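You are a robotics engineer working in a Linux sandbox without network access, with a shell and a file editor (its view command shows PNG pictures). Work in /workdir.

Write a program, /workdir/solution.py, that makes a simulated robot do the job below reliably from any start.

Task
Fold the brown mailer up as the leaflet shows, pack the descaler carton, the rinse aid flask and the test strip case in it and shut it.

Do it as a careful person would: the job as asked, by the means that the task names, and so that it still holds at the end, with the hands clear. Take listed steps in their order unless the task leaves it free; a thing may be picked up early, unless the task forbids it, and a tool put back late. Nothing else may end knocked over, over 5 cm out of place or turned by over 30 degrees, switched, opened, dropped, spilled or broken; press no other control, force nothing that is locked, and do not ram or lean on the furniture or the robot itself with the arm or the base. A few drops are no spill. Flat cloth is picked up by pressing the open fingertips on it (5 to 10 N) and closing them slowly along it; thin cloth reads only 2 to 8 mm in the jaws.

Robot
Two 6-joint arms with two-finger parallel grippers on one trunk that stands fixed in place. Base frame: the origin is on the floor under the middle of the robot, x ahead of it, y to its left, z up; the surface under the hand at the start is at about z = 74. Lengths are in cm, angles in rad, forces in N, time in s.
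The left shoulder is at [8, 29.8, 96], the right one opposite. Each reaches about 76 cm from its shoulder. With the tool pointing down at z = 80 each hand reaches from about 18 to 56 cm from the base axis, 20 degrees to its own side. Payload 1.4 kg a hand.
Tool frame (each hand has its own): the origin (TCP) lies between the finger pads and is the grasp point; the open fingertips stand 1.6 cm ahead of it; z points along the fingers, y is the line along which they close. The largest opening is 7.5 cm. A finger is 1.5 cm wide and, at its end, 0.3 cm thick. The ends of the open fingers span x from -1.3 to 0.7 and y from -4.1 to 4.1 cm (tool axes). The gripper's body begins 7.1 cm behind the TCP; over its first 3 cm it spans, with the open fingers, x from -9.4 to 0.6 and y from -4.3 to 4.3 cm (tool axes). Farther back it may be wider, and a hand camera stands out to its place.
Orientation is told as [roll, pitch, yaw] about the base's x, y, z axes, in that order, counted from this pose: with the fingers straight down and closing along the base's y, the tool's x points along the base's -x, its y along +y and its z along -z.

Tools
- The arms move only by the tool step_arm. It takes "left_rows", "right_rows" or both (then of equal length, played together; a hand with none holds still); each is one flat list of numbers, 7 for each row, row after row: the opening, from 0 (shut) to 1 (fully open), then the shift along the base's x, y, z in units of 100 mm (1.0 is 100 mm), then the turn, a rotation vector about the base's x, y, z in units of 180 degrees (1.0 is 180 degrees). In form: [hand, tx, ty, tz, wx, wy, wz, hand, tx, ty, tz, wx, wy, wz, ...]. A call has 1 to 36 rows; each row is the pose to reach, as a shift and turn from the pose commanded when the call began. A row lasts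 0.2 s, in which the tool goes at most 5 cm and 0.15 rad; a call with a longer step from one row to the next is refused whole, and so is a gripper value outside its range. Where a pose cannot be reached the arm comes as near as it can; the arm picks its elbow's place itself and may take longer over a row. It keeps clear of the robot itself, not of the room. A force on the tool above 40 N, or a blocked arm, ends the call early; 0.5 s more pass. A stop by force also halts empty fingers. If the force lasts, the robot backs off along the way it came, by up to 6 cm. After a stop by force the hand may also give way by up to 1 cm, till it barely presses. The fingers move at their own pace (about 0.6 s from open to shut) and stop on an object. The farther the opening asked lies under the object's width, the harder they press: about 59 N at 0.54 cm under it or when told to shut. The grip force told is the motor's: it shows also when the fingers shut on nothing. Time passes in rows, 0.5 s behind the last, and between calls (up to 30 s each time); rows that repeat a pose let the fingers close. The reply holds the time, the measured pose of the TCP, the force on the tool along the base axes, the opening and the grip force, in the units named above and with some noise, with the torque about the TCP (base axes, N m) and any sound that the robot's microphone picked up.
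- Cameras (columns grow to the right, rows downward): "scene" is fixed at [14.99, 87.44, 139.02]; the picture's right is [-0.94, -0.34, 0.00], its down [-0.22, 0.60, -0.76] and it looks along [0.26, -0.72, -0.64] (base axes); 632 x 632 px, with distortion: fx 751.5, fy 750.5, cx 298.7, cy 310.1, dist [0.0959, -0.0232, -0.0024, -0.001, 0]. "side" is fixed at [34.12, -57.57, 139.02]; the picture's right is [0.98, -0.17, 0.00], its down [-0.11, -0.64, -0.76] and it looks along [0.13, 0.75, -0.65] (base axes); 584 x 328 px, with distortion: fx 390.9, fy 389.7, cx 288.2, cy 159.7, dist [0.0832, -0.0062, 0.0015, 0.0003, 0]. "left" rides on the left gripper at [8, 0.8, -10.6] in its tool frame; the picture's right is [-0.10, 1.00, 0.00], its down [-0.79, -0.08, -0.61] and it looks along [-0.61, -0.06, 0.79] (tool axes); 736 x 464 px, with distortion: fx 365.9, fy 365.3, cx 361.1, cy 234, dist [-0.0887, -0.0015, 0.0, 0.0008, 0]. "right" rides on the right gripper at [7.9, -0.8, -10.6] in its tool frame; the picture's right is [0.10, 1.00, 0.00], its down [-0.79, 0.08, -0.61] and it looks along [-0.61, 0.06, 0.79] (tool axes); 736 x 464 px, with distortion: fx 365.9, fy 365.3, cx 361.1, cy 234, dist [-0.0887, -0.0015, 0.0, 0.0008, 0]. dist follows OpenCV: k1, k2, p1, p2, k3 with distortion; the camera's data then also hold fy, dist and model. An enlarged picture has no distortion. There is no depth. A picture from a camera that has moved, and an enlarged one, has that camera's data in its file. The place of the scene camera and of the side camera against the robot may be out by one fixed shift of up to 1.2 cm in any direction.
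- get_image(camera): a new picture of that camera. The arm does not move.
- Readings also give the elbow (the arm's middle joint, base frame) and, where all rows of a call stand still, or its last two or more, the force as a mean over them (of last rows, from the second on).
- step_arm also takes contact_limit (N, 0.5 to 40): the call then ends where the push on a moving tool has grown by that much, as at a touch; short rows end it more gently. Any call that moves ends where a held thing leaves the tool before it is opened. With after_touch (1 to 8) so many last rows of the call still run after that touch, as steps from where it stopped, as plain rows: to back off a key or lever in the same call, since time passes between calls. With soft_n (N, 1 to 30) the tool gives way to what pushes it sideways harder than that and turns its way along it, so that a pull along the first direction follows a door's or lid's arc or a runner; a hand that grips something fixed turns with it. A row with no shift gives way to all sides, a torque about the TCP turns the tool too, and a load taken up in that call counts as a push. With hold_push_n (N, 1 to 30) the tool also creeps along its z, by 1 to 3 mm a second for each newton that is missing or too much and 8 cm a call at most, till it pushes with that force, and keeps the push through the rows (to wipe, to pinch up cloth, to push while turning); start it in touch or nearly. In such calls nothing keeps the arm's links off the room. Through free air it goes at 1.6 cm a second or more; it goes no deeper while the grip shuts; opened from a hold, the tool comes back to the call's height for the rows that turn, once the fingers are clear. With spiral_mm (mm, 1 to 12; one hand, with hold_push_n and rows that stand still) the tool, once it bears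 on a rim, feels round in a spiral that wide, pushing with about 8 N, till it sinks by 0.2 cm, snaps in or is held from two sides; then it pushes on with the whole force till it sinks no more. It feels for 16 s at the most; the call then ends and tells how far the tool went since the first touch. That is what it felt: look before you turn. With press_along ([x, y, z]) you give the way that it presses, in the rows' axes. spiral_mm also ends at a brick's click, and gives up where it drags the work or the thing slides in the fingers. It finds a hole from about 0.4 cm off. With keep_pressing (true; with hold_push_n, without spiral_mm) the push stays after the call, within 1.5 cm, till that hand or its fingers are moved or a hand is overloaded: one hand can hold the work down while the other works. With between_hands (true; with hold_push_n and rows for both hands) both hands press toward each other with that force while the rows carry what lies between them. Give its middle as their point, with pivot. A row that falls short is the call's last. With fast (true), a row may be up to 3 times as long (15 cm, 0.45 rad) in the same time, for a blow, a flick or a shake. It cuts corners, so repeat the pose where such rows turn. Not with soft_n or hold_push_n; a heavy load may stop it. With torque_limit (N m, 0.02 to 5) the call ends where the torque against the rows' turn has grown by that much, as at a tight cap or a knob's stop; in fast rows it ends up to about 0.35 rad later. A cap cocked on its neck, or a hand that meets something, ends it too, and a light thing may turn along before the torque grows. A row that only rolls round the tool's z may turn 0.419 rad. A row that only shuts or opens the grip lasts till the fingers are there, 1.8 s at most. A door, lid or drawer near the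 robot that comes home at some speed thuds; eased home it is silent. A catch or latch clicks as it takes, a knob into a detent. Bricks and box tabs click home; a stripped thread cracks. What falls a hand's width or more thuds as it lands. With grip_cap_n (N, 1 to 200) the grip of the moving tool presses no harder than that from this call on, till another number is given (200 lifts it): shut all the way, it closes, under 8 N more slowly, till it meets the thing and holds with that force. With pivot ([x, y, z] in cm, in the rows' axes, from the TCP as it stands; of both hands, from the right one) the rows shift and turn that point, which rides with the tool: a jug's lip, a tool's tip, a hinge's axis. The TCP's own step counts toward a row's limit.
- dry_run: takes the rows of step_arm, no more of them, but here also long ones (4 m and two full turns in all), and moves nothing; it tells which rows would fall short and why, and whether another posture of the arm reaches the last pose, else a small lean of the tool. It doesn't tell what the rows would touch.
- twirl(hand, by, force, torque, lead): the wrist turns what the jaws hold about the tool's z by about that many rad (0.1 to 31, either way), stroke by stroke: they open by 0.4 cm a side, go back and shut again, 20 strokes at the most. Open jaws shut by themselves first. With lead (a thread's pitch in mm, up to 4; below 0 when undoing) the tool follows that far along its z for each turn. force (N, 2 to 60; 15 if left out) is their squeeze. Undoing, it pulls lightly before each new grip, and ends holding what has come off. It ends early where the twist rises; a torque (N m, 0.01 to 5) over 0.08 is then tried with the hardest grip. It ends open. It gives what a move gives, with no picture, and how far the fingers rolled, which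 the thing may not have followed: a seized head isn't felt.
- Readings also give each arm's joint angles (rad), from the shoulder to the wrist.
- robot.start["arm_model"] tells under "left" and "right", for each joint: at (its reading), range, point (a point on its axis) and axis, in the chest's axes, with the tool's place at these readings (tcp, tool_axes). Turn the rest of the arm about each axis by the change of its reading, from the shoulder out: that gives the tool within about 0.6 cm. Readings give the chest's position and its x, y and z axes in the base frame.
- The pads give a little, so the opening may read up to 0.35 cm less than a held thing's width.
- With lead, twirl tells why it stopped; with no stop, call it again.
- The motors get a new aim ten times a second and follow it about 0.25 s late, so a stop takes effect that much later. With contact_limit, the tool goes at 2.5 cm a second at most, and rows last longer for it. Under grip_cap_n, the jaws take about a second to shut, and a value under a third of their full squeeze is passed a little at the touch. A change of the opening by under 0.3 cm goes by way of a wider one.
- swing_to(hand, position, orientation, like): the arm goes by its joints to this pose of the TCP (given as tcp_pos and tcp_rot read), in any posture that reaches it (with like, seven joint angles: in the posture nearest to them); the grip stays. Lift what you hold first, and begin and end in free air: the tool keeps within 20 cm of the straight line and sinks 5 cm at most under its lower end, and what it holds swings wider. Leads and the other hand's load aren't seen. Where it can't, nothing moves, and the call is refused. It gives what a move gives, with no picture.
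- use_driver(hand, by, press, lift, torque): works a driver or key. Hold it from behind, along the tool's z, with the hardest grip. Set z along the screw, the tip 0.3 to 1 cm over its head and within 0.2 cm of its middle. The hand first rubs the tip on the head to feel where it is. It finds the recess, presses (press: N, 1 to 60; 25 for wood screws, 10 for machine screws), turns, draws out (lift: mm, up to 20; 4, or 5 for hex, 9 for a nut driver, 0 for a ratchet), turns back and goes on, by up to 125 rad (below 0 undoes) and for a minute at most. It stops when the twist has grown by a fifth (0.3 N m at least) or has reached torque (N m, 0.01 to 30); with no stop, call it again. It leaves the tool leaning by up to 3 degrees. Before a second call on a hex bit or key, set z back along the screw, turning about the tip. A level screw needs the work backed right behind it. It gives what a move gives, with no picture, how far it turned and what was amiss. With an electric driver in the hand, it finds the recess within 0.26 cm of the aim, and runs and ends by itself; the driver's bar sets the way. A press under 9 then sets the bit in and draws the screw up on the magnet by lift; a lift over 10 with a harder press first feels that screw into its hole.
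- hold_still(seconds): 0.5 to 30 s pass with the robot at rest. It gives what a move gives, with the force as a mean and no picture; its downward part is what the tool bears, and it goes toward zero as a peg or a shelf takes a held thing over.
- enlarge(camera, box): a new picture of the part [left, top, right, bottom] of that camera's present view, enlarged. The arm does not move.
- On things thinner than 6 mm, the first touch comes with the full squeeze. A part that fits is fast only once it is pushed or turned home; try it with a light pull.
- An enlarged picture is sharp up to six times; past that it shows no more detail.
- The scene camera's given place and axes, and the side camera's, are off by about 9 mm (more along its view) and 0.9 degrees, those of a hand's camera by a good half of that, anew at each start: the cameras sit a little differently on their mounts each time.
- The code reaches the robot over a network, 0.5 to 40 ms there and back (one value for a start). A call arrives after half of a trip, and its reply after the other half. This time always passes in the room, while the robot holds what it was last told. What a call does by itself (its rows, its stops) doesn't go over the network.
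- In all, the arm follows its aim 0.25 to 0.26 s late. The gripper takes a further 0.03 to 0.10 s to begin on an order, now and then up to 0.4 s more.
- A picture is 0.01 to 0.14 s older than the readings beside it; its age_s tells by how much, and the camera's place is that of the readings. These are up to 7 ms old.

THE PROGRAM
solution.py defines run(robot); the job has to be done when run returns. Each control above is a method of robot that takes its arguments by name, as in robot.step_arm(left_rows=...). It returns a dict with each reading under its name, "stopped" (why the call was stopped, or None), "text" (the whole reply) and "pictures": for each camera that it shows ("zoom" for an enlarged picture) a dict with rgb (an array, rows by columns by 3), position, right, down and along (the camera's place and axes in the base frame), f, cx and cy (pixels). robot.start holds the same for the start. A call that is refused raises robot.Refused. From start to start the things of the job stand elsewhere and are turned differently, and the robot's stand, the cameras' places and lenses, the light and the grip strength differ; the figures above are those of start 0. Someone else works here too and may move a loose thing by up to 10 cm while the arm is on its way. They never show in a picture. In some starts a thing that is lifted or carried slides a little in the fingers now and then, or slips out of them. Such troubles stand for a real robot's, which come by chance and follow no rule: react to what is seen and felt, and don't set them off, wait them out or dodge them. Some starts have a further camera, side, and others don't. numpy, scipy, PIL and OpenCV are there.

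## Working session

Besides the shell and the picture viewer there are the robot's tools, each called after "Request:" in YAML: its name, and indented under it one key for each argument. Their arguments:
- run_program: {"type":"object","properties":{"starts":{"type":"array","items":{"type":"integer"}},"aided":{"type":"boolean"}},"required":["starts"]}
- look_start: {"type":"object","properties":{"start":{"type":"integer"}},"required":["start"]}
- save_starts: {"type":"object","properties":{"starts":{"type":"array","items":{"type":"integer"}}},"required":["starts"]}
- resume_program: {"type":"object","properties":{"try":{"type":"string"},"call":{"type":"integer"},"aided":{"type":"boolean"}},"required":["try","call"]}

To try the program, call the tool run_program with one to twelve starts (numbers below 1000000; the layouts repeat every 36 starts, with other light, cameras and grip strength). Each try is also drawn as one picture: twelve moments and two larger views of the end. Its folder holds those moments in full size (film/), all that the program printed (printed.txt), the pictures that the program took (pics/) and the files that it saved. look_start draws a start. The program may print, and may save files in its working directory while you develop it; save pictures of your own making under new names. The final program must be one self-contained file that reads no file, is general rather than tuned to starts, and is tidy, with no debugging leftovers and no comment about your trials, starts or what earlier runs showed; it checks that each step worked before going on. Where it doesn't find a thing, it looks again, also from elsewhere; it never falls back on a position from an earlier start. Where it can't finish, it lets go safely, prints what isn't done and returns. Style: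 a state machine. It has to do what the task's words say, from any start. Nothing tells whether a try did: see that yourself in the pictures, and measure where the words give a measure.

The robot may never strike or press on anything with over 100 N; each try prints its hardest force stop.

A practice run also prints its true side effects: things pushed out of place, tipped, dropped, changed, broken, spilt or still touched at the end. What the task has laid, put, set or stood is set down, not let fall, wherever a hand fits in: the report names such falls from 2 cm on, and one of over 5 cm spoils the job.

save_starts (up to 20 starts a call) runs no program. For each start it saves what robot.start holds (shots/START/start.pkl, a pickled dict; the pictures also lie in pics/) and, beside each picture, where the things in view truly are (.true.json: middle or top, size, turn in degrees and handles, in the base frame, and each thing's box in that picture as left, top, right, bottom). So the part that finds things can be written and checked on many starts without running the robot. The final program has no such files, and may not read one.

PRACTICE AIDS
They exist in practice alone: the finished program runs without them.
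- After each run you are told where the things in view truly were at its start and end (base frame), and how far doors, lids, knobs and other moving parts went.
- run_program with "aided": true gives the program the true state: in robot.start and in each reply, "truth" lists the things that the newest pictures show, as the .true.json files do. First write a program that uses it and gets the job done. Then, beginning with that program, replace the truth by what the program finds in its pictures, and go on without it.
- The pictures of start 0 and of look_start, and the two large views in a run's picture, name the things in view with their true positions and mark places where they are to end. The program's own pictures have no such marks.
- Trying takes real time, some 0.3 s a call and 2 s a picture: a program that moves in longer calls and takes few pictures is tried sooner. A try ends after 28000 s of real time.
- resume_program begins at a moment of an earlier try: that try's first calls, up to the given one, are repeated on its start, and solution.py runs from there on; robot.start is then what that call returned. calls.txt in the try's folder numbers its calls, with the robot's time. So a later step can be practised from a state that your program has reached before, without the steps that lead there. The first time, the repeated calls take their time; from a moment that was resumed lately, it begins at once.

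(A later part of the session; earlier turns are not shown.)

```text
truly, at the end (base frame, cm): brown mailer middle [40.4, 8.9, 74.1], turned -10.0 degrees; descaler carton middle [40.3, 9.1, 76.8], turned -2.0 degrees; brown mailer inside top [40.5, 9.3, 74.3], turned -10.0 degrees; rinse aid flask middle [39.5, 9.3, 78.7], turned 171.0 degrees; test strip case middle [40.7, 9.3, 75.1], turned -10.0 degrees; brown mailer left wall top middle [31.0, 10.5, 81.1], turned to 82.7 degrees (shut 90.0, open 0.0); brown mailer left back ear middle [31.6, 13.7, 77.6], turned to 89.5 degrees (shut 90.0, open 0.0); brown mailer left lid wing middle [32.5, 11.1, 78.3], turned to 101.5 degrees (shut 90.0, open 0.0); brown mailer lid middle [40.5, 9.5, 80.8], turned to 96.8 degrees (shut 90.0, open 0.0); brown mailer left inner wall middle [31.4, 10.4, 77.7], turned to 96.6 degrees (shut 90.0, open 0.0); brown mailer left outer wall middle [30.7, 10.5, 77.6], turned to 89.6 degrees (shut 90.0, open 0.0); brown mailer back wall middle [41.4, 14.4, 77.6], turned to 85.7 degrees (shut 90.0, open 0.0); brown mailer left front ear middle [30.5, 7.3, 77.6], turned to 89.5 degrees (shut 90.0, open 0.0); brown mailer tuck flap middle [39.6, 4.1, 77.5], turned to 82.3 degrees (shut 90.0, open 0.0); brown mailer right wall top middle [49.8, 7.3, 81.1], turned to 82.4 degrees (shut 90.0, open 0.0); brown mailer front wall middle [39.5, 3.3, 77.6], turned to 86.0 degrees (shut 90.0, open 0.0)
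truly, parts that move: brown mailer front wall turns from 90 (shut) to 0 (open) degrees: 0 at the start, 0 to 143.3 on the way, 86 at the end; brown mailer right inner wall turns from 90 (shut) to 0 (open) degrees: -0 at the start, -0.1 to 112.8 on the way, 96.9 at the end; brown mailer right wall top turns from 90 (shut) to 0 (open) degrees: -0 at the start, -0.8 to 99.3 on the way, 82.4 at the end; brown mailer right front ear turns from 90 (shut) to 0 (open) degrees: -0 at the start, -18.5 to 154.9 on the way, 89.5 at the end; brown mailer right outer wall turns from 90 (shut) to 0 (open) degrees: 0 at the start, -2.9 to 90.4 on the way, 89.6 at the end; brown mailer left front ear turns from 90 (shut) to 0 (open) degrees: -0 at the start, -18.5 to 154.2 on the way, 89.5 at the end; brown mailer left outer wall turns from 90 (shut) to 0 (open) degrees: 0 at the start, -2.6 to 90.4 on the way, 89.6 at the end; brown mailer right back ear turns from 90 (shut) to 0 (open) degrees: 0 at the start, -16 to 149.5 on the way, 89.5 at the end
crank: an arm was stopped
The mailer is packed and shut.

start 118: the program ran to its end; ended at 1011 s after 564 calls; force stops 0; side effects: none; picture: runs/085_start118/film.png
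truly, at the start (base frame, cm): brown mailer middle [29.0, 6.7, 74.1], turned -83.0 degrees; descaler carton middle [28.5, -24.9, 74.9], turned 146.0 degrees; brown mailer inside top [29.3, 6.8, 74.3], turned -83.0 degrees; rinse aid flask middle [46.2, 30.4, 75.0], turned -116.0 degrees; test strip case middle [42.8, -18.0, 74.8], turned -68.0 degrees; brown mailer right outer wall middle [30.6, -6.5, 74.1], turned to -0.0 degrees (shut 90.0, open 0.0); brown mailer right wall top middle [31.1, -10.2, 74.1], turned to 0.0 degrees (shut 90.0, open 0.0); brown mailer right inner wall middle [31.6, -13.9, 74.1], turned to 0.0 degrees (shut 90.0, open 0.0); brown mailer left outer wall middle [27.3, 19.9, 74.1], turned to -0.0 degrees (shut 90.0, open 0.0); brown mailer left back ear middle [36.1, 19.6, 74.1], turned to 0.0 degrees (shut 90.0, open 0.0); brown mailer back wall middle [37.7, 7.9, 74.1], turned to -0.0 degrees (shut 90.0, open 0.0); brown mailer right back ear middle [39.1, -3.9, 74.1], turned to 0.0 degrees (shut 90.0, open 0.0); brown mailer right front ear middle [21.8, -6.2, 74.1], turned to -0.0 degrees (shut 90.0, open 0.0); brown mailer left wall top middle [26.8, 23.7, 74.1], turned to 0.0 degrees (shut 90.0, open 0.0); brown mailer left front ear middle [18.8, 17.4, 74.1], turned to -0.0 degrees (shut 90.0, open 0.0); brown mailer front wall middle [20.2, 5.6, 74.1], turned to 0.0 degrees (shut 90.0, open 0.0)
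truly, at the end (base frame, cm): brown mailer middle [37.9, 6.3, 74.1], turned -11.0 degrees; descaler carton middle [37.8, 6.5, 76.8], turned -12.0 degrees; brown mailer inside top [38.0, 6.6, 74.3], turned -11.0 degrees; rinse aid flask middle [37.1, 6.9, 78.7], turned 169.0 degrees; test strip case middle [37.8, 6.4, 75.1], turned 168.0 degrees; brown mailer left wall top middle [28.6, 8.1, 81.1], turned to 81.6 degrees (shut 90.0, open 0.0); brown mailer left back ear middle [29.2, 11.1, 77.6], turned to 89.5 degrees (shut 90.0, open 0.0); brown mailer left lid wing middle [30.0, 8.4, 78.3], turned to 102.6 degrees (shut 90.0, open 0.0); brown mailer lid middle [38.0, 6.7, 80.8], turned to 94.9 degrees (shut 90.0, open 0.0); brown mailer back wall middle [39.0, 11.7, 77.6], turned to 87.6 degrees (shut 90.0, open 0.0); brown mailer left inner wall middle [28.9, 8.0, 77.8], turned to 97.7 degrees (shut 90.0, open 0.0); brown mailer left outer wall middle [28.2, 8.1, 77.6], turned to 89.6 degrees (shut 90.0, open 0.0); brown mailer left front ear middle [28.0, 4.8, 77.7], turned to 89.5 degrees (shut 90.0, open 0.0); brown mailer right wall top middle [47.3, 4.4, 81.1], turned to 82.5 degrees (shut 90.0, open 0.0); brown mailer tuck flap middle [37.0, 1.4, 77.5], turned to 84.3 degrees (shut 90.0, open 0.0); brown mailer front wall middle [36.8, 0.7, 77.6], turned to 85.0 degrees (shut 90.0, open 0.0)
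truly, parts that move: brown mailer right outer wall turns from 90 (shut) to 0 (open) degrees: -0 at the start, -3.8 to 90.4 on the way, 89.6 at the end; brown mailer right wall top turns from 90 (shut) to 0 (open) degrees: 0 at the start, -1.3 to 98.6 on the way, 82.5 at the end; brown mailer right inner wall turns from 90 (shut) to 0 (open) degrees: 0 at the start, 0 to 110.8 on the way, 96.8 at the end; brown mailer left outer wall turns from 90 (shut) to 0 (open) degrees: -0 at the start, -1.5 to 90.4 on the way, 89.6 at the end; brown mailer left back ear turns from 90 (shut) to 0 (open) degrees: 0 at the start, -18.4 to 149.5 on the way, 89.5 at the end; brown mailer back wall turns from 90 (shut) to 0 (open) degrees: -0 at the start, -0.1 to 143.2 on the way, 87.6 at the end; brown mailer right back ear turns from 90 (shut) to 0 (open) degrees: 0 at the start, -18.4 to 148.9 on the way, 89.5 at the end; brown mailer right front ear turns from 90 (shut) to 0 (open) degrees: -0 at the start, -24.2 to 154.9 on the way, 89.5 at the end
The mailer is packed and shut.

start 119: the program ran to its end; ended at 951 s after 528 calls; force stops 0; side effects: none; picture: runs/085_start119/film.png
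truly, at the start (base frame, cm): brown mailer middle [42.9, 7.0, 74.1], turned 98.0 degrees; descaler carton middle [33.2, -30.1, 74.9], turned -22.0 degrees; brown mailer inside top [42.5, 7.0, 74.3], turned 98.0 degrees; rinse aid flask middle [30.2, 25.1, 75.0], turned 117.0 degrees; test strip case middle [62.8, -15.9, 74.8], turned 179.0 degrees; brown mailer left lid wing middle [27.2, -6.7, 74.1], turned to 0.0 degrees (shut 90.0, open 0.0); brown mailer left back ear middle [36.0, -6.0, 74.1], turned to 0.0 degrees (shut 90.0, open 0.0); brown mailer left wall top middle [45.4, -9.9, 74.1], turned to 0.0 degrees (shut 90.0, open 0.0); brown mailer left outer wall middle [44.9, -6.1, 74.1], turned to -0.0 degrees (shut 90.0, open 0.0); brown mailer left inner wall middle [46.0, -13.6, 74.1], turned to 0.0 degrees (shut 90.0, open 0.0); brown mailer lid middle [25.6, 4.5, 74.1], turned to -0.0 degrees (shut 90.0, open 0.0); brown mailer back wall middle [34.2, 5.7, 74.1], turned to -0.0 degrees (shut 90.0, open 0.0); brown mailer right back ear middle [32.6, 17.5, 74.1], turned to 0.0 degrees (shut 90.0, open 0.0); brown mailer right lid wing middle [24.0, 15.6, 74.1], turned to 0.0 degrees (shut 90.0, open 0.0); brown mailer tuck flap middle [17.3, 3.3, 74.1], turned to -0.0 degrees (shut 90.0, open 0.0); brown mailer right outer wall middle [41.0, 20.2, 74.1], turned to -0.0 degrees (shut 90.0, open 0.0)
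truly, at the end (base frame, cm): brown mailer middle [38.1, 8.8, 74.1], turned -7.0 degrees; descaler carton middle [38.1, 9.2, 76.8], turned 173.0 degrees; brown mailer inside top [38.1, 9.2, 74.3], turned -7.0 degrees; rinse aid flask middle [37.5, 9.3, 78.7], turned 173.0 degrees; test strip case middle [38.7, 9.1, 75.1], turned -7.0 degrees; brown mailer left wall top middle [28.6, 9.9, 81.1], turned to 83.0 degrees (shut 90.0, open 0.0); brown mailer left back ear middle [29.0, 13.0, 77.5], turned to 89.5 degrees (shut 90.0, open 0.0); brown mailer left lid wing middle [30.0, 10.3, 78.3], turned to 101.7 degrees (shut 90.0, open 0.0); brown mailer lid middle [38.1, 9.2, 80.8], turned to 94.5 degrees (shut 90.0, open 0.0); brown mailer back wall middle [38.7, 14.2, 77.6], turned to 88.0 degrees (shut 90.0, open 0.0); brown mailer left inner wall middle [29.0, 9.8, 77.7], turned to 96.4 degrees (shut 90.0, open 0.0); brown mailer left outer wall middle [28.3, 9.9, 77.6], turned to 89.6 degrees (shut 90.0, open 0.0); brown mailer left front ear middle [28.2, 6.5, 77.7], turned to 89.5 degrees (shut 90.0, open 0.0); brown mailer right wall top middle [47.5, 7.7, 81.1], turned to 82.6 degrees (shut 90.0, open 0.0); brown mailer tuck flap middle [37.5, 3.8, 77.5], turned to 84.6 degrees (shut 90.0, open 0.0); brown mailer front wall middle [37.4, 3.0, 77.5], turned to 83.3 degrees (shut 90.0, open 0.0)
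truly, parts that move: brown mailer left lid wing turns from 90 (shut) to 0 (open) degrees: 0 at the start, 0 to 172 on the way, 101.7 at the end; brown mailer left back ear turns from 90 (shut) to 0 (open) degrees: 0 at the start, -17.6 to 149.1 on the way, 89.5 at the end; brown mailer left wall top turns from 90 (shut) to 0 (open) degrees: 0 at the start, -1.1 to 95.7 on the way, 83 at the end; brown mailer left outer wall turns from 90 (shut) to 0 (open) degrees: -0 at the start, -2.3 to 90.4 on the way, 89.6 at the end; brown mailer left inner wall turns from 90 (shut) to 0 (open) degrees: 0 at the start, 0 to 111.3 on the way, 96.4 at the end; brown mailer lid turns from 90 (shut) to 0 (open) degrees: -0 at the start, -132.9 to 94.6 on the way, 94.5 at the end; brown mailer back wall turns from 90 (shut) to 0 (open) degrees: -0 at the start, -0.1 to 142.9 on the way, 88 at the end; brown mailer right back ear turns from 90 (shut) to 0 (open) degrees: 0 at the start, -17.6 to 149.4 on the way, 89.5 at the end
The mailer is packed and shut.

start 120: the program ran to its end; ended at 955 s after 515 calls; force stops 0; side effects: none; picture: runs/085_start120/film.png
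truly, at the start (base frame, cm): brown mailer middle [44.6, -1.5, 74.1], turned -93.0 degrees; descaler carton middle [46.8, -32.6, 74.9], turned 79.0 degrees; brown mailer inside top [45.0, -1.5, 74.3], turned -93.0 degrees; rinse aid flask middle [38.9, 33.2, 75.0], turned -144.0 degrees; test strip case middle [35.9, -31.5, 74.8], turned -9.0 degrees; brown mailer right inner wall middle [43.4, -22.2, 74.1], turned to 0.0 degrees (shut 90.0, open 0.0); brown mailer right wall top middle [43.6, -18.5, 74.1], turned to 0.0 degrees (shut 90.0, open 0.0); brown mailer right front ear middle [35.3, -12.8, 74.1], turned to -0.0 degrees (shut 90.0, open 0.0); brown mailer right outer wall middle [43.9, -14.7, 74.1], turned to -0.0 degrees (shut 90.0, open 0.0); brown mailer right back ear middle [52.6, -13.8, 74.1], turned to 0.0 degrees (shut 90.0, open 0.0); brown mailer front wall middle [35.8, -1.0, 74.1], turned to 0.0 degrees (shut 90.0, open 0.0); brown mailer back wall middle [53.5, -2.0, 74.1], turned to -0.0 degrees (shut 90.0, open 0.0); brown mailer right lid wing middle [61.5, -13.7, 74.1], turned to 0.0 degrees (shut 90.0, open 0.0); cream pot middle [58.3, 66.0, 77.1], turned 90.0 degrees; brown mailer left inner wall middle [45.8, 19.3, 74.1], turned to 0.0 degrees (shut 90.0, open 0.0); sauce pot middle [57.6, 73.8, 77.0], turned 90.0 degrees
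truly, at the end (base frame, cm): brown mailer middle [37.8, 8.3, 74.1], turned -12.0 degrees; descaler carton middle [38.0, 8.5, 76.8], turned 167.0 degrees; rinse aid flask middle [36.8, 8.8, 78.7], turned 167.0 degrees; test strip case middle [38.3, 8.3, 75.1], turned 167.0 degrees; brown mailer left wall top middle [28.5, 10.3, 81.1], turned to 82.4 degrees (shut 90.0, open 0.0); brown mailer left back ear middle [29.1, 13.3, 77.5], turned to 89.5 degrees (shut 90.0, open 0.0); brown mailer left lid wing middle [29.9, 10.5, 78.3], turned to 101.5 degrees (shut 90.0, open 0.0); brown mailer lid middle [37.9, 8.7, 80.8], turned to 94.3 degrees (shut 90.0, open 0.0); brown mailer left inner wall middle [28.9, 10.2, 77.7], turned to 97.0 degrees (shut 90.0, open 0.0); brown mailer left outer wall middle [28.2, 10.4, 77.6], turned to 89.6 degrees (shut 90.0, open 0.0); brown mailer back wall middle [38.9, 13.7, 77.6], turned to 88.2 degrees (shut 90.0, open 0.0); brown mailer tuck flap middle [36.8, 3.5, 77.5], turned to 85.0 degrees (shut 90.0, open 0.0); brown mailer right wall top middle [47.1, 6.4, 81.1], turned to 83.4 degrees (shut 90.0, open 0.0); brown mailer front wall middle [36.6, 2.7, 77.6], turned to 84.8 degrees (shut 90.0, open 0.0); brown mailer right lid wing middle [46.1, 7.1, 78.3], turned to 96.4 degrees (shut 90.0, open 0.0); brown mailer right back ear middle [47.8, 9.4, 77.5], turned to 89.5 degrees (shut 90.0, open 0.0)
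truly, parts that move: brown mailer right inner wall turns from 90 (shut) to 0 (open) degrees: 0 at the start, 0 to 108.8 on the way, 95.9 at the end; brown mailer right wall top turns from 90 (shut) to 0 (open) degrees: 0 at the start, -1.2 to 100.3 on the way, 83.4 at the end; brown mailer right front ear turns from 90 (shut) to 0 (open) degrees: -0 at the start, -26.7 to 155 on the way, 89.4 at the end; brown mailer right outer wall turns from 90 (shut) to 0 (open) degrees: -0 at the start, -3.3 to 90.4 on the way, 89.6 at the end; brown mailer right back ear turns from 90 (shut) to 0 (open) degrees: 0 at the start, -25.3 to 149.3 on the way, 89.5 at the end; brown mailer front wall turns from 90 (shut) to 0 (open) degrees: 0 at the start, 0 to 146.2 on the way, 84.8 at the end; brown mailer back wall turns from 90 (shut) to 0 (open) degrees: -0 at the start, -0.1 to 145.7 on the way, 88.2 at the end; brown mailer right lid wing turns from 90 (shut) to 0 (open) degrees: 0 at the start, 0 to 172 on the way, 96.4 at the end
shift descaler carton: the descaler carton lies elsewhere now
twist_ears left: the left hand has missed the card
twist_ears left: the left hand has missed the card
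The mailer is packed and shut.

start 121: the program ran to its end; ended at 992 s after 566 calls; force stops 0; side effects: none; picture: runs/085_start121/film.png
truly, at the start (base frame, cm): brown mailer middle [31.9, 0.5, 74.1], turned -106.0 degrees; descaler carton middle [32.9, -30.5, 74.9], turned 86.0 degrees; brown mailer inside top [32.2, 0.4, 74.3], turned -106.0 degrees; rinse aid flask middle [53.9, 22.6, 75.0], turned -38.0 degrees; test strip case middle [52.5, -23.1, 74.8], turned 13.0 degrees; brown mailer front wall middle [23.4, 3.0, 74.1], turned to 0.0 degrees (shut 90.0, open 0.0); brown mailer right back ear middle [36.9, -13.4, 74.1], turned to 0.0 degrees (shut 90.0, open 0.0); brown mailer left front ear middle [26.9, 14.3, 74.1], turned to -0.0 degrees (shut 90.0, open 0.0); brown mailer right lid wing middle [45.5, -15.3, 74.1], turned to 0.0 degrees (shut 90.0, open 0.0); brown mailer right wall top middle [27.0, -15.9, 74.1], turned to 0.0 degrees (shut 90.0, open 0.0); brown mailer left outer wall middle [35.6, 13.2, 74.1], turned to -0.0 degrees (shut 90.0, open 0.0); brown mailer right inner wall middle [26.0, -19.5, 74.1], turned to 0.0 degrees (shut 90.0, open 0.0); brown mailer right outer wall middle [28.1, -12.3, 74.1], turned to -0.0 degrees (shut 90.0, open 0.0); brown mailer left wall top middle [36.7, 16.9, 74.1], turned to 0.0 degrees (shut 90.0, open 0.0); brown mailer back wall middle [40.4, -2.0, 74.1], turned to -0.0 degrees (shut 90.0, open 0.0); brown mailer right front ear middle [20.1, -8.5, 74.1], turned to -0.0 degrees (shut 90.0, open 0.0)
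truly, at the end (base frame, cm): brown mailer middle [40.1, 6.6, 74.1], turned -9.0 degrees; descaler carton middle [40.0, 6.7, 76.8], turned 169.0 degrees; brown mailer inside top [40.1, 7.0, 74.3], turned -9.0 degrees; rinse aid flask middle [39.1, 7.3, 78.7], turned 171.0 degrees; test strip case middle [40.3, 6.5, 75.1], turned 170.0 degrees; brown mailer left wall top middle [30.7, 8.1, 81.1], turned to 82.0 degrees (shut 90.0, open 0.0); brown mailer left back ear middle [31.2, 11.2, 77.5], turned to 89.5 degrees (shut 90.0, open 0.0); brown mailer left lid wing middle [32.1, 8.4, 78.3], turned to 101.4 degrees (shut 90.0, open 0.0); brown mailer lid middle [40.1, 6.9, 80.8], turned to 94.3 degrees (shut 90.0, open 0.0); brown mailer left inner wall middle [31.1, 8.1, 77.8], turned to 97.4 degrees (shut 90.0, open 0.0); brown mailer left outer wall middle [30.4, 8.2, 77.6], turned to 89.6 degrees (shut 90.0, open 0.0); brown mailer back wall middle [41.0, 12.0, 77.6], turned to 88.2 degrees (shut 90.0, open 0.0); brown mailer left front ear middle [30.1, 4.8, 77.7], turned to 89.4 degrees (shut 90.0, open 0.0); brown mailer tuck flap middle [39.3, 1.7, 77.5], turned to 84.8 degrees (shut 90.0, open 0.0); brown mailer right wall top middle [49.5, 5.0, 81.1], turned to 84.6 degrees (shut 90.0, open 0.0); brown mailer front wall middle [39.1, 0.8, 77.5], turned to 83.2 degrees (shut 90.0, open 0.0)
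truly, parts that move: brown mailer front wall turns from 90 (shut) to 0 (open) degrees: 0 at the start, 0 to 144.3 on the way, 83.2 at the end; brown mailer right back ear turns from 90 (shut) to 0 (open) degrees: 0 at the start, -27.9 to 149.7 on the way, 89.5 at the end; brown mailer left front ear turns from 90 (shut) to 0 (open) degrees: -0 at the start, -21.2 to 154.6 on the way, 89.4 at the end; brown mailer right lid wing turns from 90 (shut) to 0 (open) degrees: 0 at the start, 0 to 172 on the way, 95.2 at the end; brown mailer right wall top turns from 90 (shut) to 0 (open) degrees: 0 at the start, -0.8 to 100 on the way, 84.6 at the end; brown mailer left outer wall turns from 90 (shut) to 0 (open) degrees: -0 at the start, -1.2 to 90.4 on the way, 89.6 at the end; brown mailer right inner wall turns from 90 (shut) to 0 (open) degrees: 0 at the start, -0.1 to 111.5 on the way, 94.8 at the end; brown mailer right outer wall turns from 90 (shut) to 0 (open) degrees: -0 at the start, -1.1 to 90.4 on the way, 89.6 at the end
The mailer is packed and shut.

start 122: the program ran to its end; ended at 1020 s after 599 calls; force stops 1, the hardest at 40 N; side effects: none; picture: runs/085_start122/film.png
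truly, at the start (base frame, cm): brown mailer middle [54.8, -8.6, 74.1], turned 56.0 degrees; descaler carton middle [40.0, -39.2, 74.9], turned -177.0 degrees; brown mailer inside top [54.5, -8.4, 74.3], turned 56.0 degrees; rinse aid flask middle [54.9, 28.8, 75.0], turned -37.0 degrees; test strip case middle [72.6, -19.0, 74.8], turned 13.0 degrees; brown mailer tuck flap middle [33.3, 5.7, 74.1], turned to -0.0 degrees (shut 90.0, open 0.0); brown mailer left inner wall middle [43.3, -25.9, 74.1], turned to 0.0 degrees (shut 90.0, open 0.0); brown mailer left wall top middle [45.3, -22.8, 74.1], turned to 0.0 degrees (shut 90.0, open 0.0); brown mailer left back ear middle [41.0, -13.7, 74.1], turned to 0.0 degrees (shut 90.0, open 0.0); brown mailer lid middle [40.2, 1.1, 74.1], turned to -0.0 degrees (shut 90.0, open 0.0); brown mailer left lid wing middle [34.0, -8.3, 74.1], turned to 0.0 degrees (shut 90.0, open 0.0); brown mailer left outer wall middle [47.4, -19.7, 74.1], turned to -0.0 degrees (shut 90.0, open 0.0); brown mailer right lid wing middle [46.5, 10.5, 74.1], turned to 0.0 degrees (shut 90.0, open 0.0); brown mailer back wall middle [47.5, -3.7, 74.1], turned to -0.0 degrees (shut 90.0, open 0.0); brown mailer left front ear middle [55.5, -23.3, 74.1], turned to -0.0 degrees (shut 90.0, open 0.0); brown mailer right back ear middle [54.2, 6.1, 74.1], turned to 0.0 degrees (shut 90.0, open 0.0)
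truly, at the end (base frame, cm): brown mailer middle [39.2, 9.6, 74.1], turned -7.0 degrees; descaler carton middle [39.4, 10.3, 75.2], turned -8.0 degrees; brown mailer inside top [39.2, 10.0, 74.3], turned -7.0 degrees; test strip case middle [40.1, 10.1, 76.9], turned 171.0 degrees; brown mailer left wall top middle [29.7, 10.8, 81.1], turned to 83.1 degrees (shut 90.0, open 0.0); brown mailer left back ear middle [30.2, 14.0, 77.7], turned to 89.4 degrees (shut 90.0, open 0.0); brown mailer left lid wing middle [31.2, 11.5, 78.3], turned to 101.6 degrees (shut 90.0, open 0.0); brown mailer lid middle [39.3, 10.3, 80.8], turned to 97.6 degrees (shut 90.0, open 0.0); brown mailer left inner wall middle [30.1, 10.7, 77.7], turned to 96.3 degrees (shut 90.0, open 0.0); brown mailer left outer wall middle [29.4, 10.8, 77.6], turned to 89.6 degrees (shut 90.0, open 0.0); brown mailer back wall middle [39.9, 15.2, 77.6], turned to 84.9 degrees (shut 90.0, open 0.0); brown mailer left front ear middle [29.3, 7.6, 77.6], turned to 89.4 degrees (shut 90.0, open 0.0); brown mailer tuck flap middle [38.6, 4.8, 77.5], turned to 81.3 degrees (shut 90.0, open 0.0); brown mailer right wall top middle [48.6, 8.4, 81.1], turned to 83.5 degrees (shut 90.0, open 0.0); brown mailer front wall middle [38.5, 4.0, 77.6], turned to 86.0 degrees (shut 90.0, open 0.0); brown mailer right lid wing middle [47.6, 9.4, 78.3], turned to 96.5 degrees (shut 90.0, open 0.0)
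truly, parts that move: brown mailer tuck flap turns from 90 (shut) to 0 (open) degrees: -0 at the start, -0 to 114.6 on the way, 81.3 at the end; brown mailer left inner wall turns from 90 (shut) to 0 (open) degrees: 0 at the start, 0 to 110.9 on the way, 96.3 at the end; brown mailer left wall top turns from 90 (shut) to 0 (open) degrees: 0 at the start, -1.3 to 99.6 on the way, 83.1 at the end; brown mailer left back ear turns from 90 (shut) to 0 (open) degrees: 0 at the start, -27.9 to 149.6 on the way, 89.4 at the end; brown mailer lid turns from 90 (shut) to 0 (open) degrees: -0 at the start, -138 to 97.7 on the way, 97.6 at the end; brown mailer left lid wing turns from 90 (shut) to 0 (open) degrees: 0 at the start, 0 to 172 on the way, 101.6 at the end; brown mailer left outer wall turns from 90 (shut) to 0 (open) degrees: -0 at the start, -3.6 to 90.4 on the way, 89.6 at the end; brown mailer right lid wing turns from 90 (shut) to 0 (open) degrees: 0 at the start, 0 to 172 on the way, 96.5 at the end
pry left wing: an arm was stopped
shift test strip case: the test strip case lies elsewhere now
The mailer is packed and shut.

start 123: the program ran to its end; ended at 903 s after 496 calls; force stops 0; side effects: none; picture: runs/085_start123/film.png
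truly, at the start (base frame, cm): brown mailer middle [44.8, 8.7, 74.1], turned -59.0 degrees; descaler carton middle [31.8, -27.2, 74.9], turned -57.0 degrees; brown mailer inside top [45.1, 8.9, 74.3], turned -59.0 degrees; rinse aid flask middle [34.3, 36.8, 75.0], turned -159.0 degrees; test strip case middle [43.7, -24.7, 74.8], turned -29.0 degrees; brown mailer left front ear middle [31.2, 14.5, 74.1], turned to -0.0 degrees (shut 90.0, open 0.0); brown mailer front wall middle [37.2, 4.2, 74.1], turned to 0.0 degrees (shut 90.0, open 0.0); brown mailer left outer wall middle [38.0, 20.2, 74.1], turned to -0.0 degrees (shut 90.0, open 0.0); brown mailer left wall top middle [36.1, 23.4, 74.1], turned to 0.0 degrees (shut 90.0, open 0.0); brown mailer left inner wall middle [34.2, 26.6, 74.1], turned to 0.0 degrees (shut 90.0, open 0.0); brown mailer left back ear middle [46.2, 23.4, 74.1], turned to 0.0 degrees (shut 90.0, open 0.0); brown mailer right front ear middle [43.4, -6.0, 74.1], turned to -0.0 degrees (shut 90.0, open 0.0); brown mailer back wall middle [52.4, 13.2, 74.1], turned to -0.0 degrees (shut 90.0, open 0.0); brown mailer right outer wall middle [51.6, -2.7, 74.1], turned to -0.0 degrees (shut 90.0, open 0.0); brown mailer left lid wing middle [54.1, 27.3, 74.1], turned to 0.0 degrees (shut 90.0, open 0.0); brown mailer right wall top middle [53.5, -6.0, 74.1], turned to 0.0 degrees (shut 90.0, open 0.0)
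truly, at the end (base frame, cm): brown mailer middle [38.3, 7.5, 74.1], turned -10.0 degrees; descaler carton middle [38.6, 7.8, 76.8], turned 170.0 degrees; brown mailer inside top [38.4, 7.9, 74.3], turned -10.0 degrees; rinse aid flask middle [37.8, 8.1, 78.7], turned 170.0 degrees; test strip case middle [38.7, 7.8, 75.1], turned 170.0 degrees; brown mailer left wall top middle [28.9, 9.1, 81.1], turned to 81.5 degrees (shut 90.0, open 0.0); brown mailer left back ear middle [29.5, 12.1, 77.5], turned to 89.5 degrees (shut 90.0, open 0.0); brown mailer left lid wing middle [30.3, 9.3, 78.3], turned to 101.7 degrees (shut 90.0, open 0.0); brown mailer lid middle [38.4, 7.8, 80.8], turned to 93.5 degrees (shut 90.0, open 0.0); brown mailer back wall middle [39.2, 12.9, 77.6], turned to 89.0 degrees (shut 90.0, open 0.0); brown mailer left inner wall middle [29.3, 9.0, 77.8], turned to 97.8 degrees (shut 90.0, open 0.0); brown mailer left outer wall middle [28.6, 9.1, 77.6], turned to 89.6 degrees (shut 90.0, open 0.0); brown mailer left front ear middle [28.4, 5.9, 77.6], turned to 89.5 degrees (shut 90.0, open 0.0); brown mailer right wall top middle [47.7, 5.9, 81.1], turned to 82.5 degrees (shut 90.0, open 0.0); brown mailer tuck flap middle [37.5, 2.5, 77.5], turned to 85.8 degrees (shut 90.0, open 0.0); brown mailer front wall middle [37.4, 1.9, 77.6], turned to 85.9 degrees (shut 90.0, open 0.0)
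truly, parts that move: brown mailer left front ear turns from 90 (shut) to 0 (open) degrees: -0 at the start, -22.2 to 155 on the way, 89.5 at the end; brown mailer front wall turns from 90 (shut) to 0 (open) degrees: 0 at the start, 0 to 144.6 on the way, 85.9 at the end; brown mailer left outer wall turns from 90 (shut) to 0 (open) degrees: -0 at the start, -1.7 to 90.4 on the way, 89.6 at the end; brown mailer left wall top turns from 90 (shut) to 0 (open) degrees: 0 at the start, -1.5 to 98.3 on the way, 81.5 at the end; brown mailer left inner wall turns from 90 (shut) to 0 (open) degrees: 0 at the start, 0 to 114.2 on the way, 97.8 at the end; brown mailer left back ear turns from 90 (shut) to 0 (open) degrees: 0 at the start, -27.9 to 149.9 on the way, 89.5 at the end; brown mailer right front ear turns from 90 (shut) to 0 (open) degrees: -0 at the start, -22.2 to 155 on the way, 89.5 at the end; brown mailer back wall turns from 90 (shut) to 0 (open) degrees: -0 at the start, -0.1 to 147.2 on the way, 89 at the end
The mailer is packed and shut.
```

```bash
cd /workdir; cp solution.py keep_085.py; cp -r src /tmp/src_085; ls runs/085_start115 runs/085_start115/film; ls runs/085_start115/pics | wc -l
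```

```text
runs/085_start115:
calls.txt
film
film.png
pics
printed.txt
solution.py

runs/085_start115/film:
00_0s.png
01_38s.png
02_80s.png
03_120s.png
04_170s.png
05_248s.png
06_307s.png
07_429s.png
08_590s.png
09_733s.png
10_856s.png
11_985s.png
226
```

View /workdir/runs/085_start115/film.png

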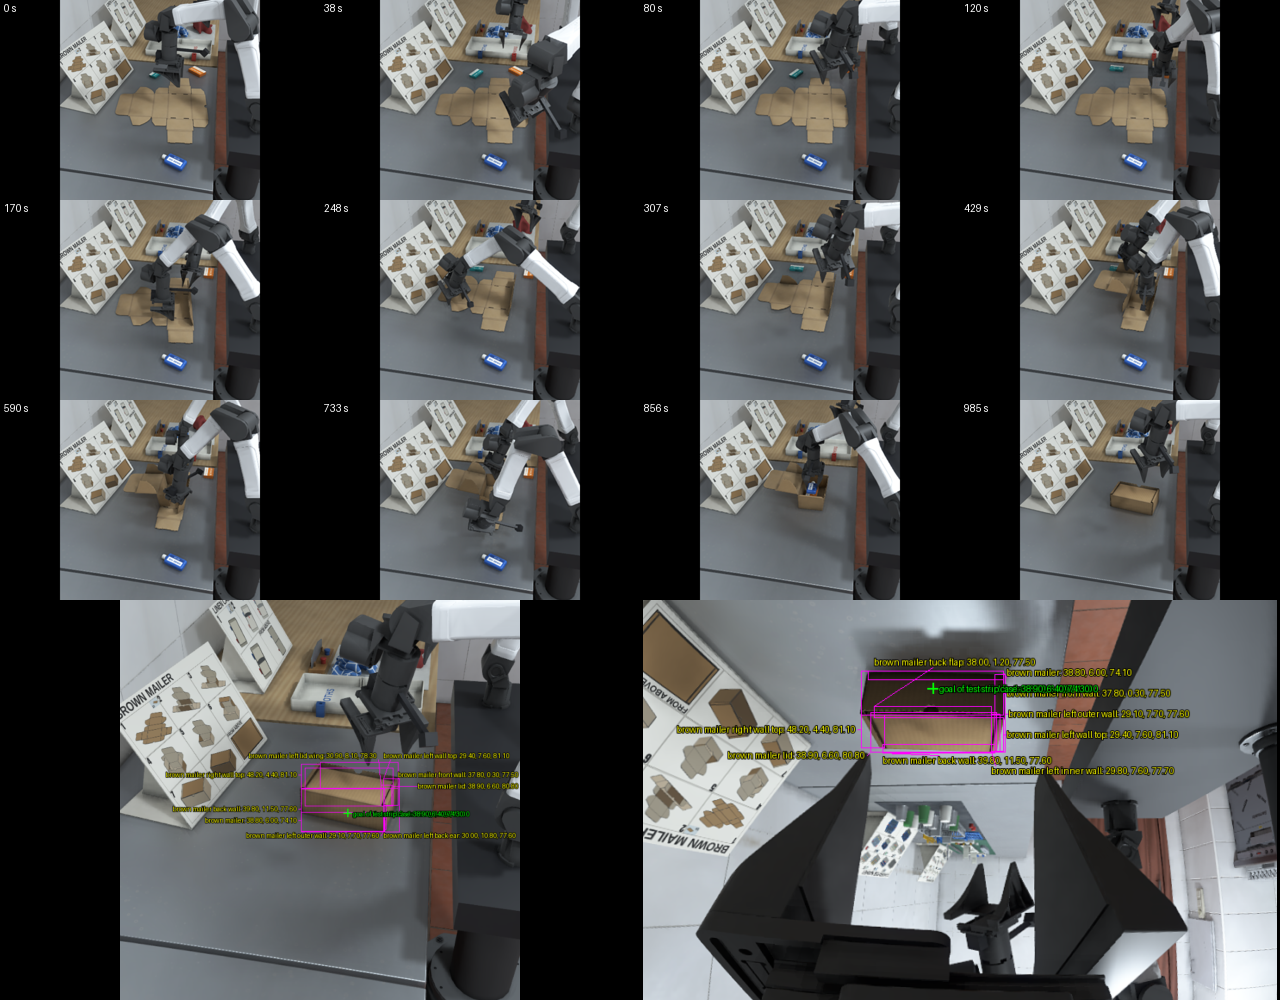

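View /workdir/runs/085_start122/film.png

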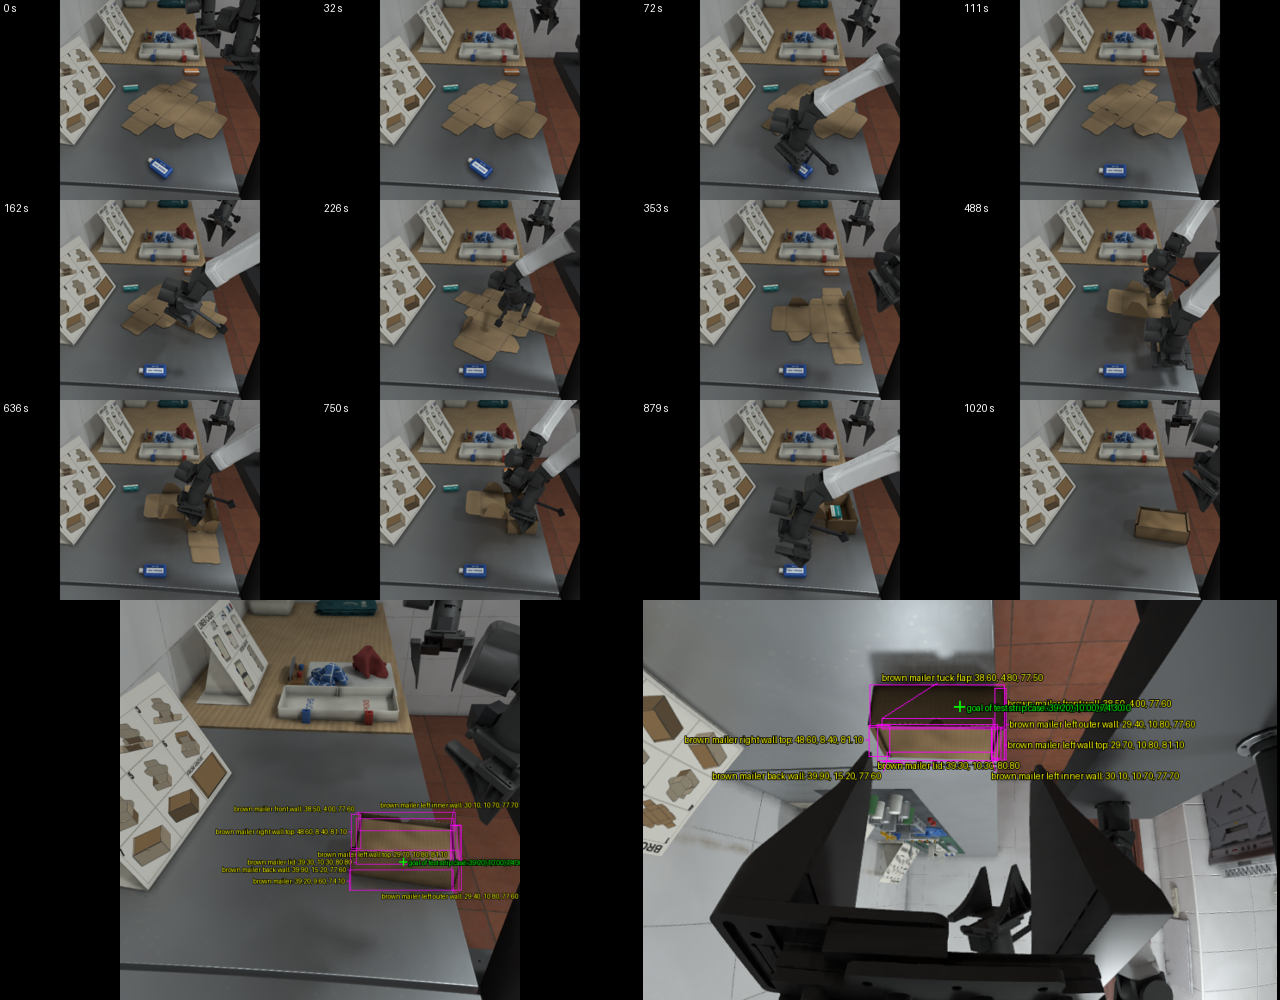

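```bash
cd /workdir; head -5 runs/085_start115/calls.txt | cut -c1-250; for s in 114 115 116 117 120 122; do echo == $s; grep -n -i -E "stop|refus|short|block" runs/085_start$s/calls.txt | cut -c1-260 | head -5; done; ls runs/085_start122/pics | grep png | tail -22 | tr '\n' ' '; echo;  ls runs/085_start115/pics | grep png | tail -32 | tr '\n' ' '
```

```text
1 0.8 s swing_to
2 1.5 s swing_to
3 1.6 s get_image
4 1.7 s get_image
5 1.8 s get_image
== 114
== 115
== 116
== 117
== 120
== 122
535_left.png 536_right.png 538_right.png 543_right.png 561_right.png 563_left.png 564_right.png 567_left.png 571_left.png 584_left.png 586_left.png 587_right.png 590_right.png 605_left.png 606_right.png 608_left.png 617_left.png 618_right.png 620_right.png 629_left.png 654_left.png 655_right.png 
436_left.png 447_left.png 448_right.png 450_right.png 457_left.png 476_left.png 477_right.png 479_right.png 482_right.png 501_right.png 503_left.png 504_right.png 506_right.png 510_right.png 521_right.png 523_left.png 524_right.png 526_left.png 528_left.png 542_left.png 544_left.png 545_right.png 551_right.png 562_left.png 563_right.png 565_left.png 576_left.png 577_right.png 579_right.png 584_left.png 609_left.png 610_right.png 
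```

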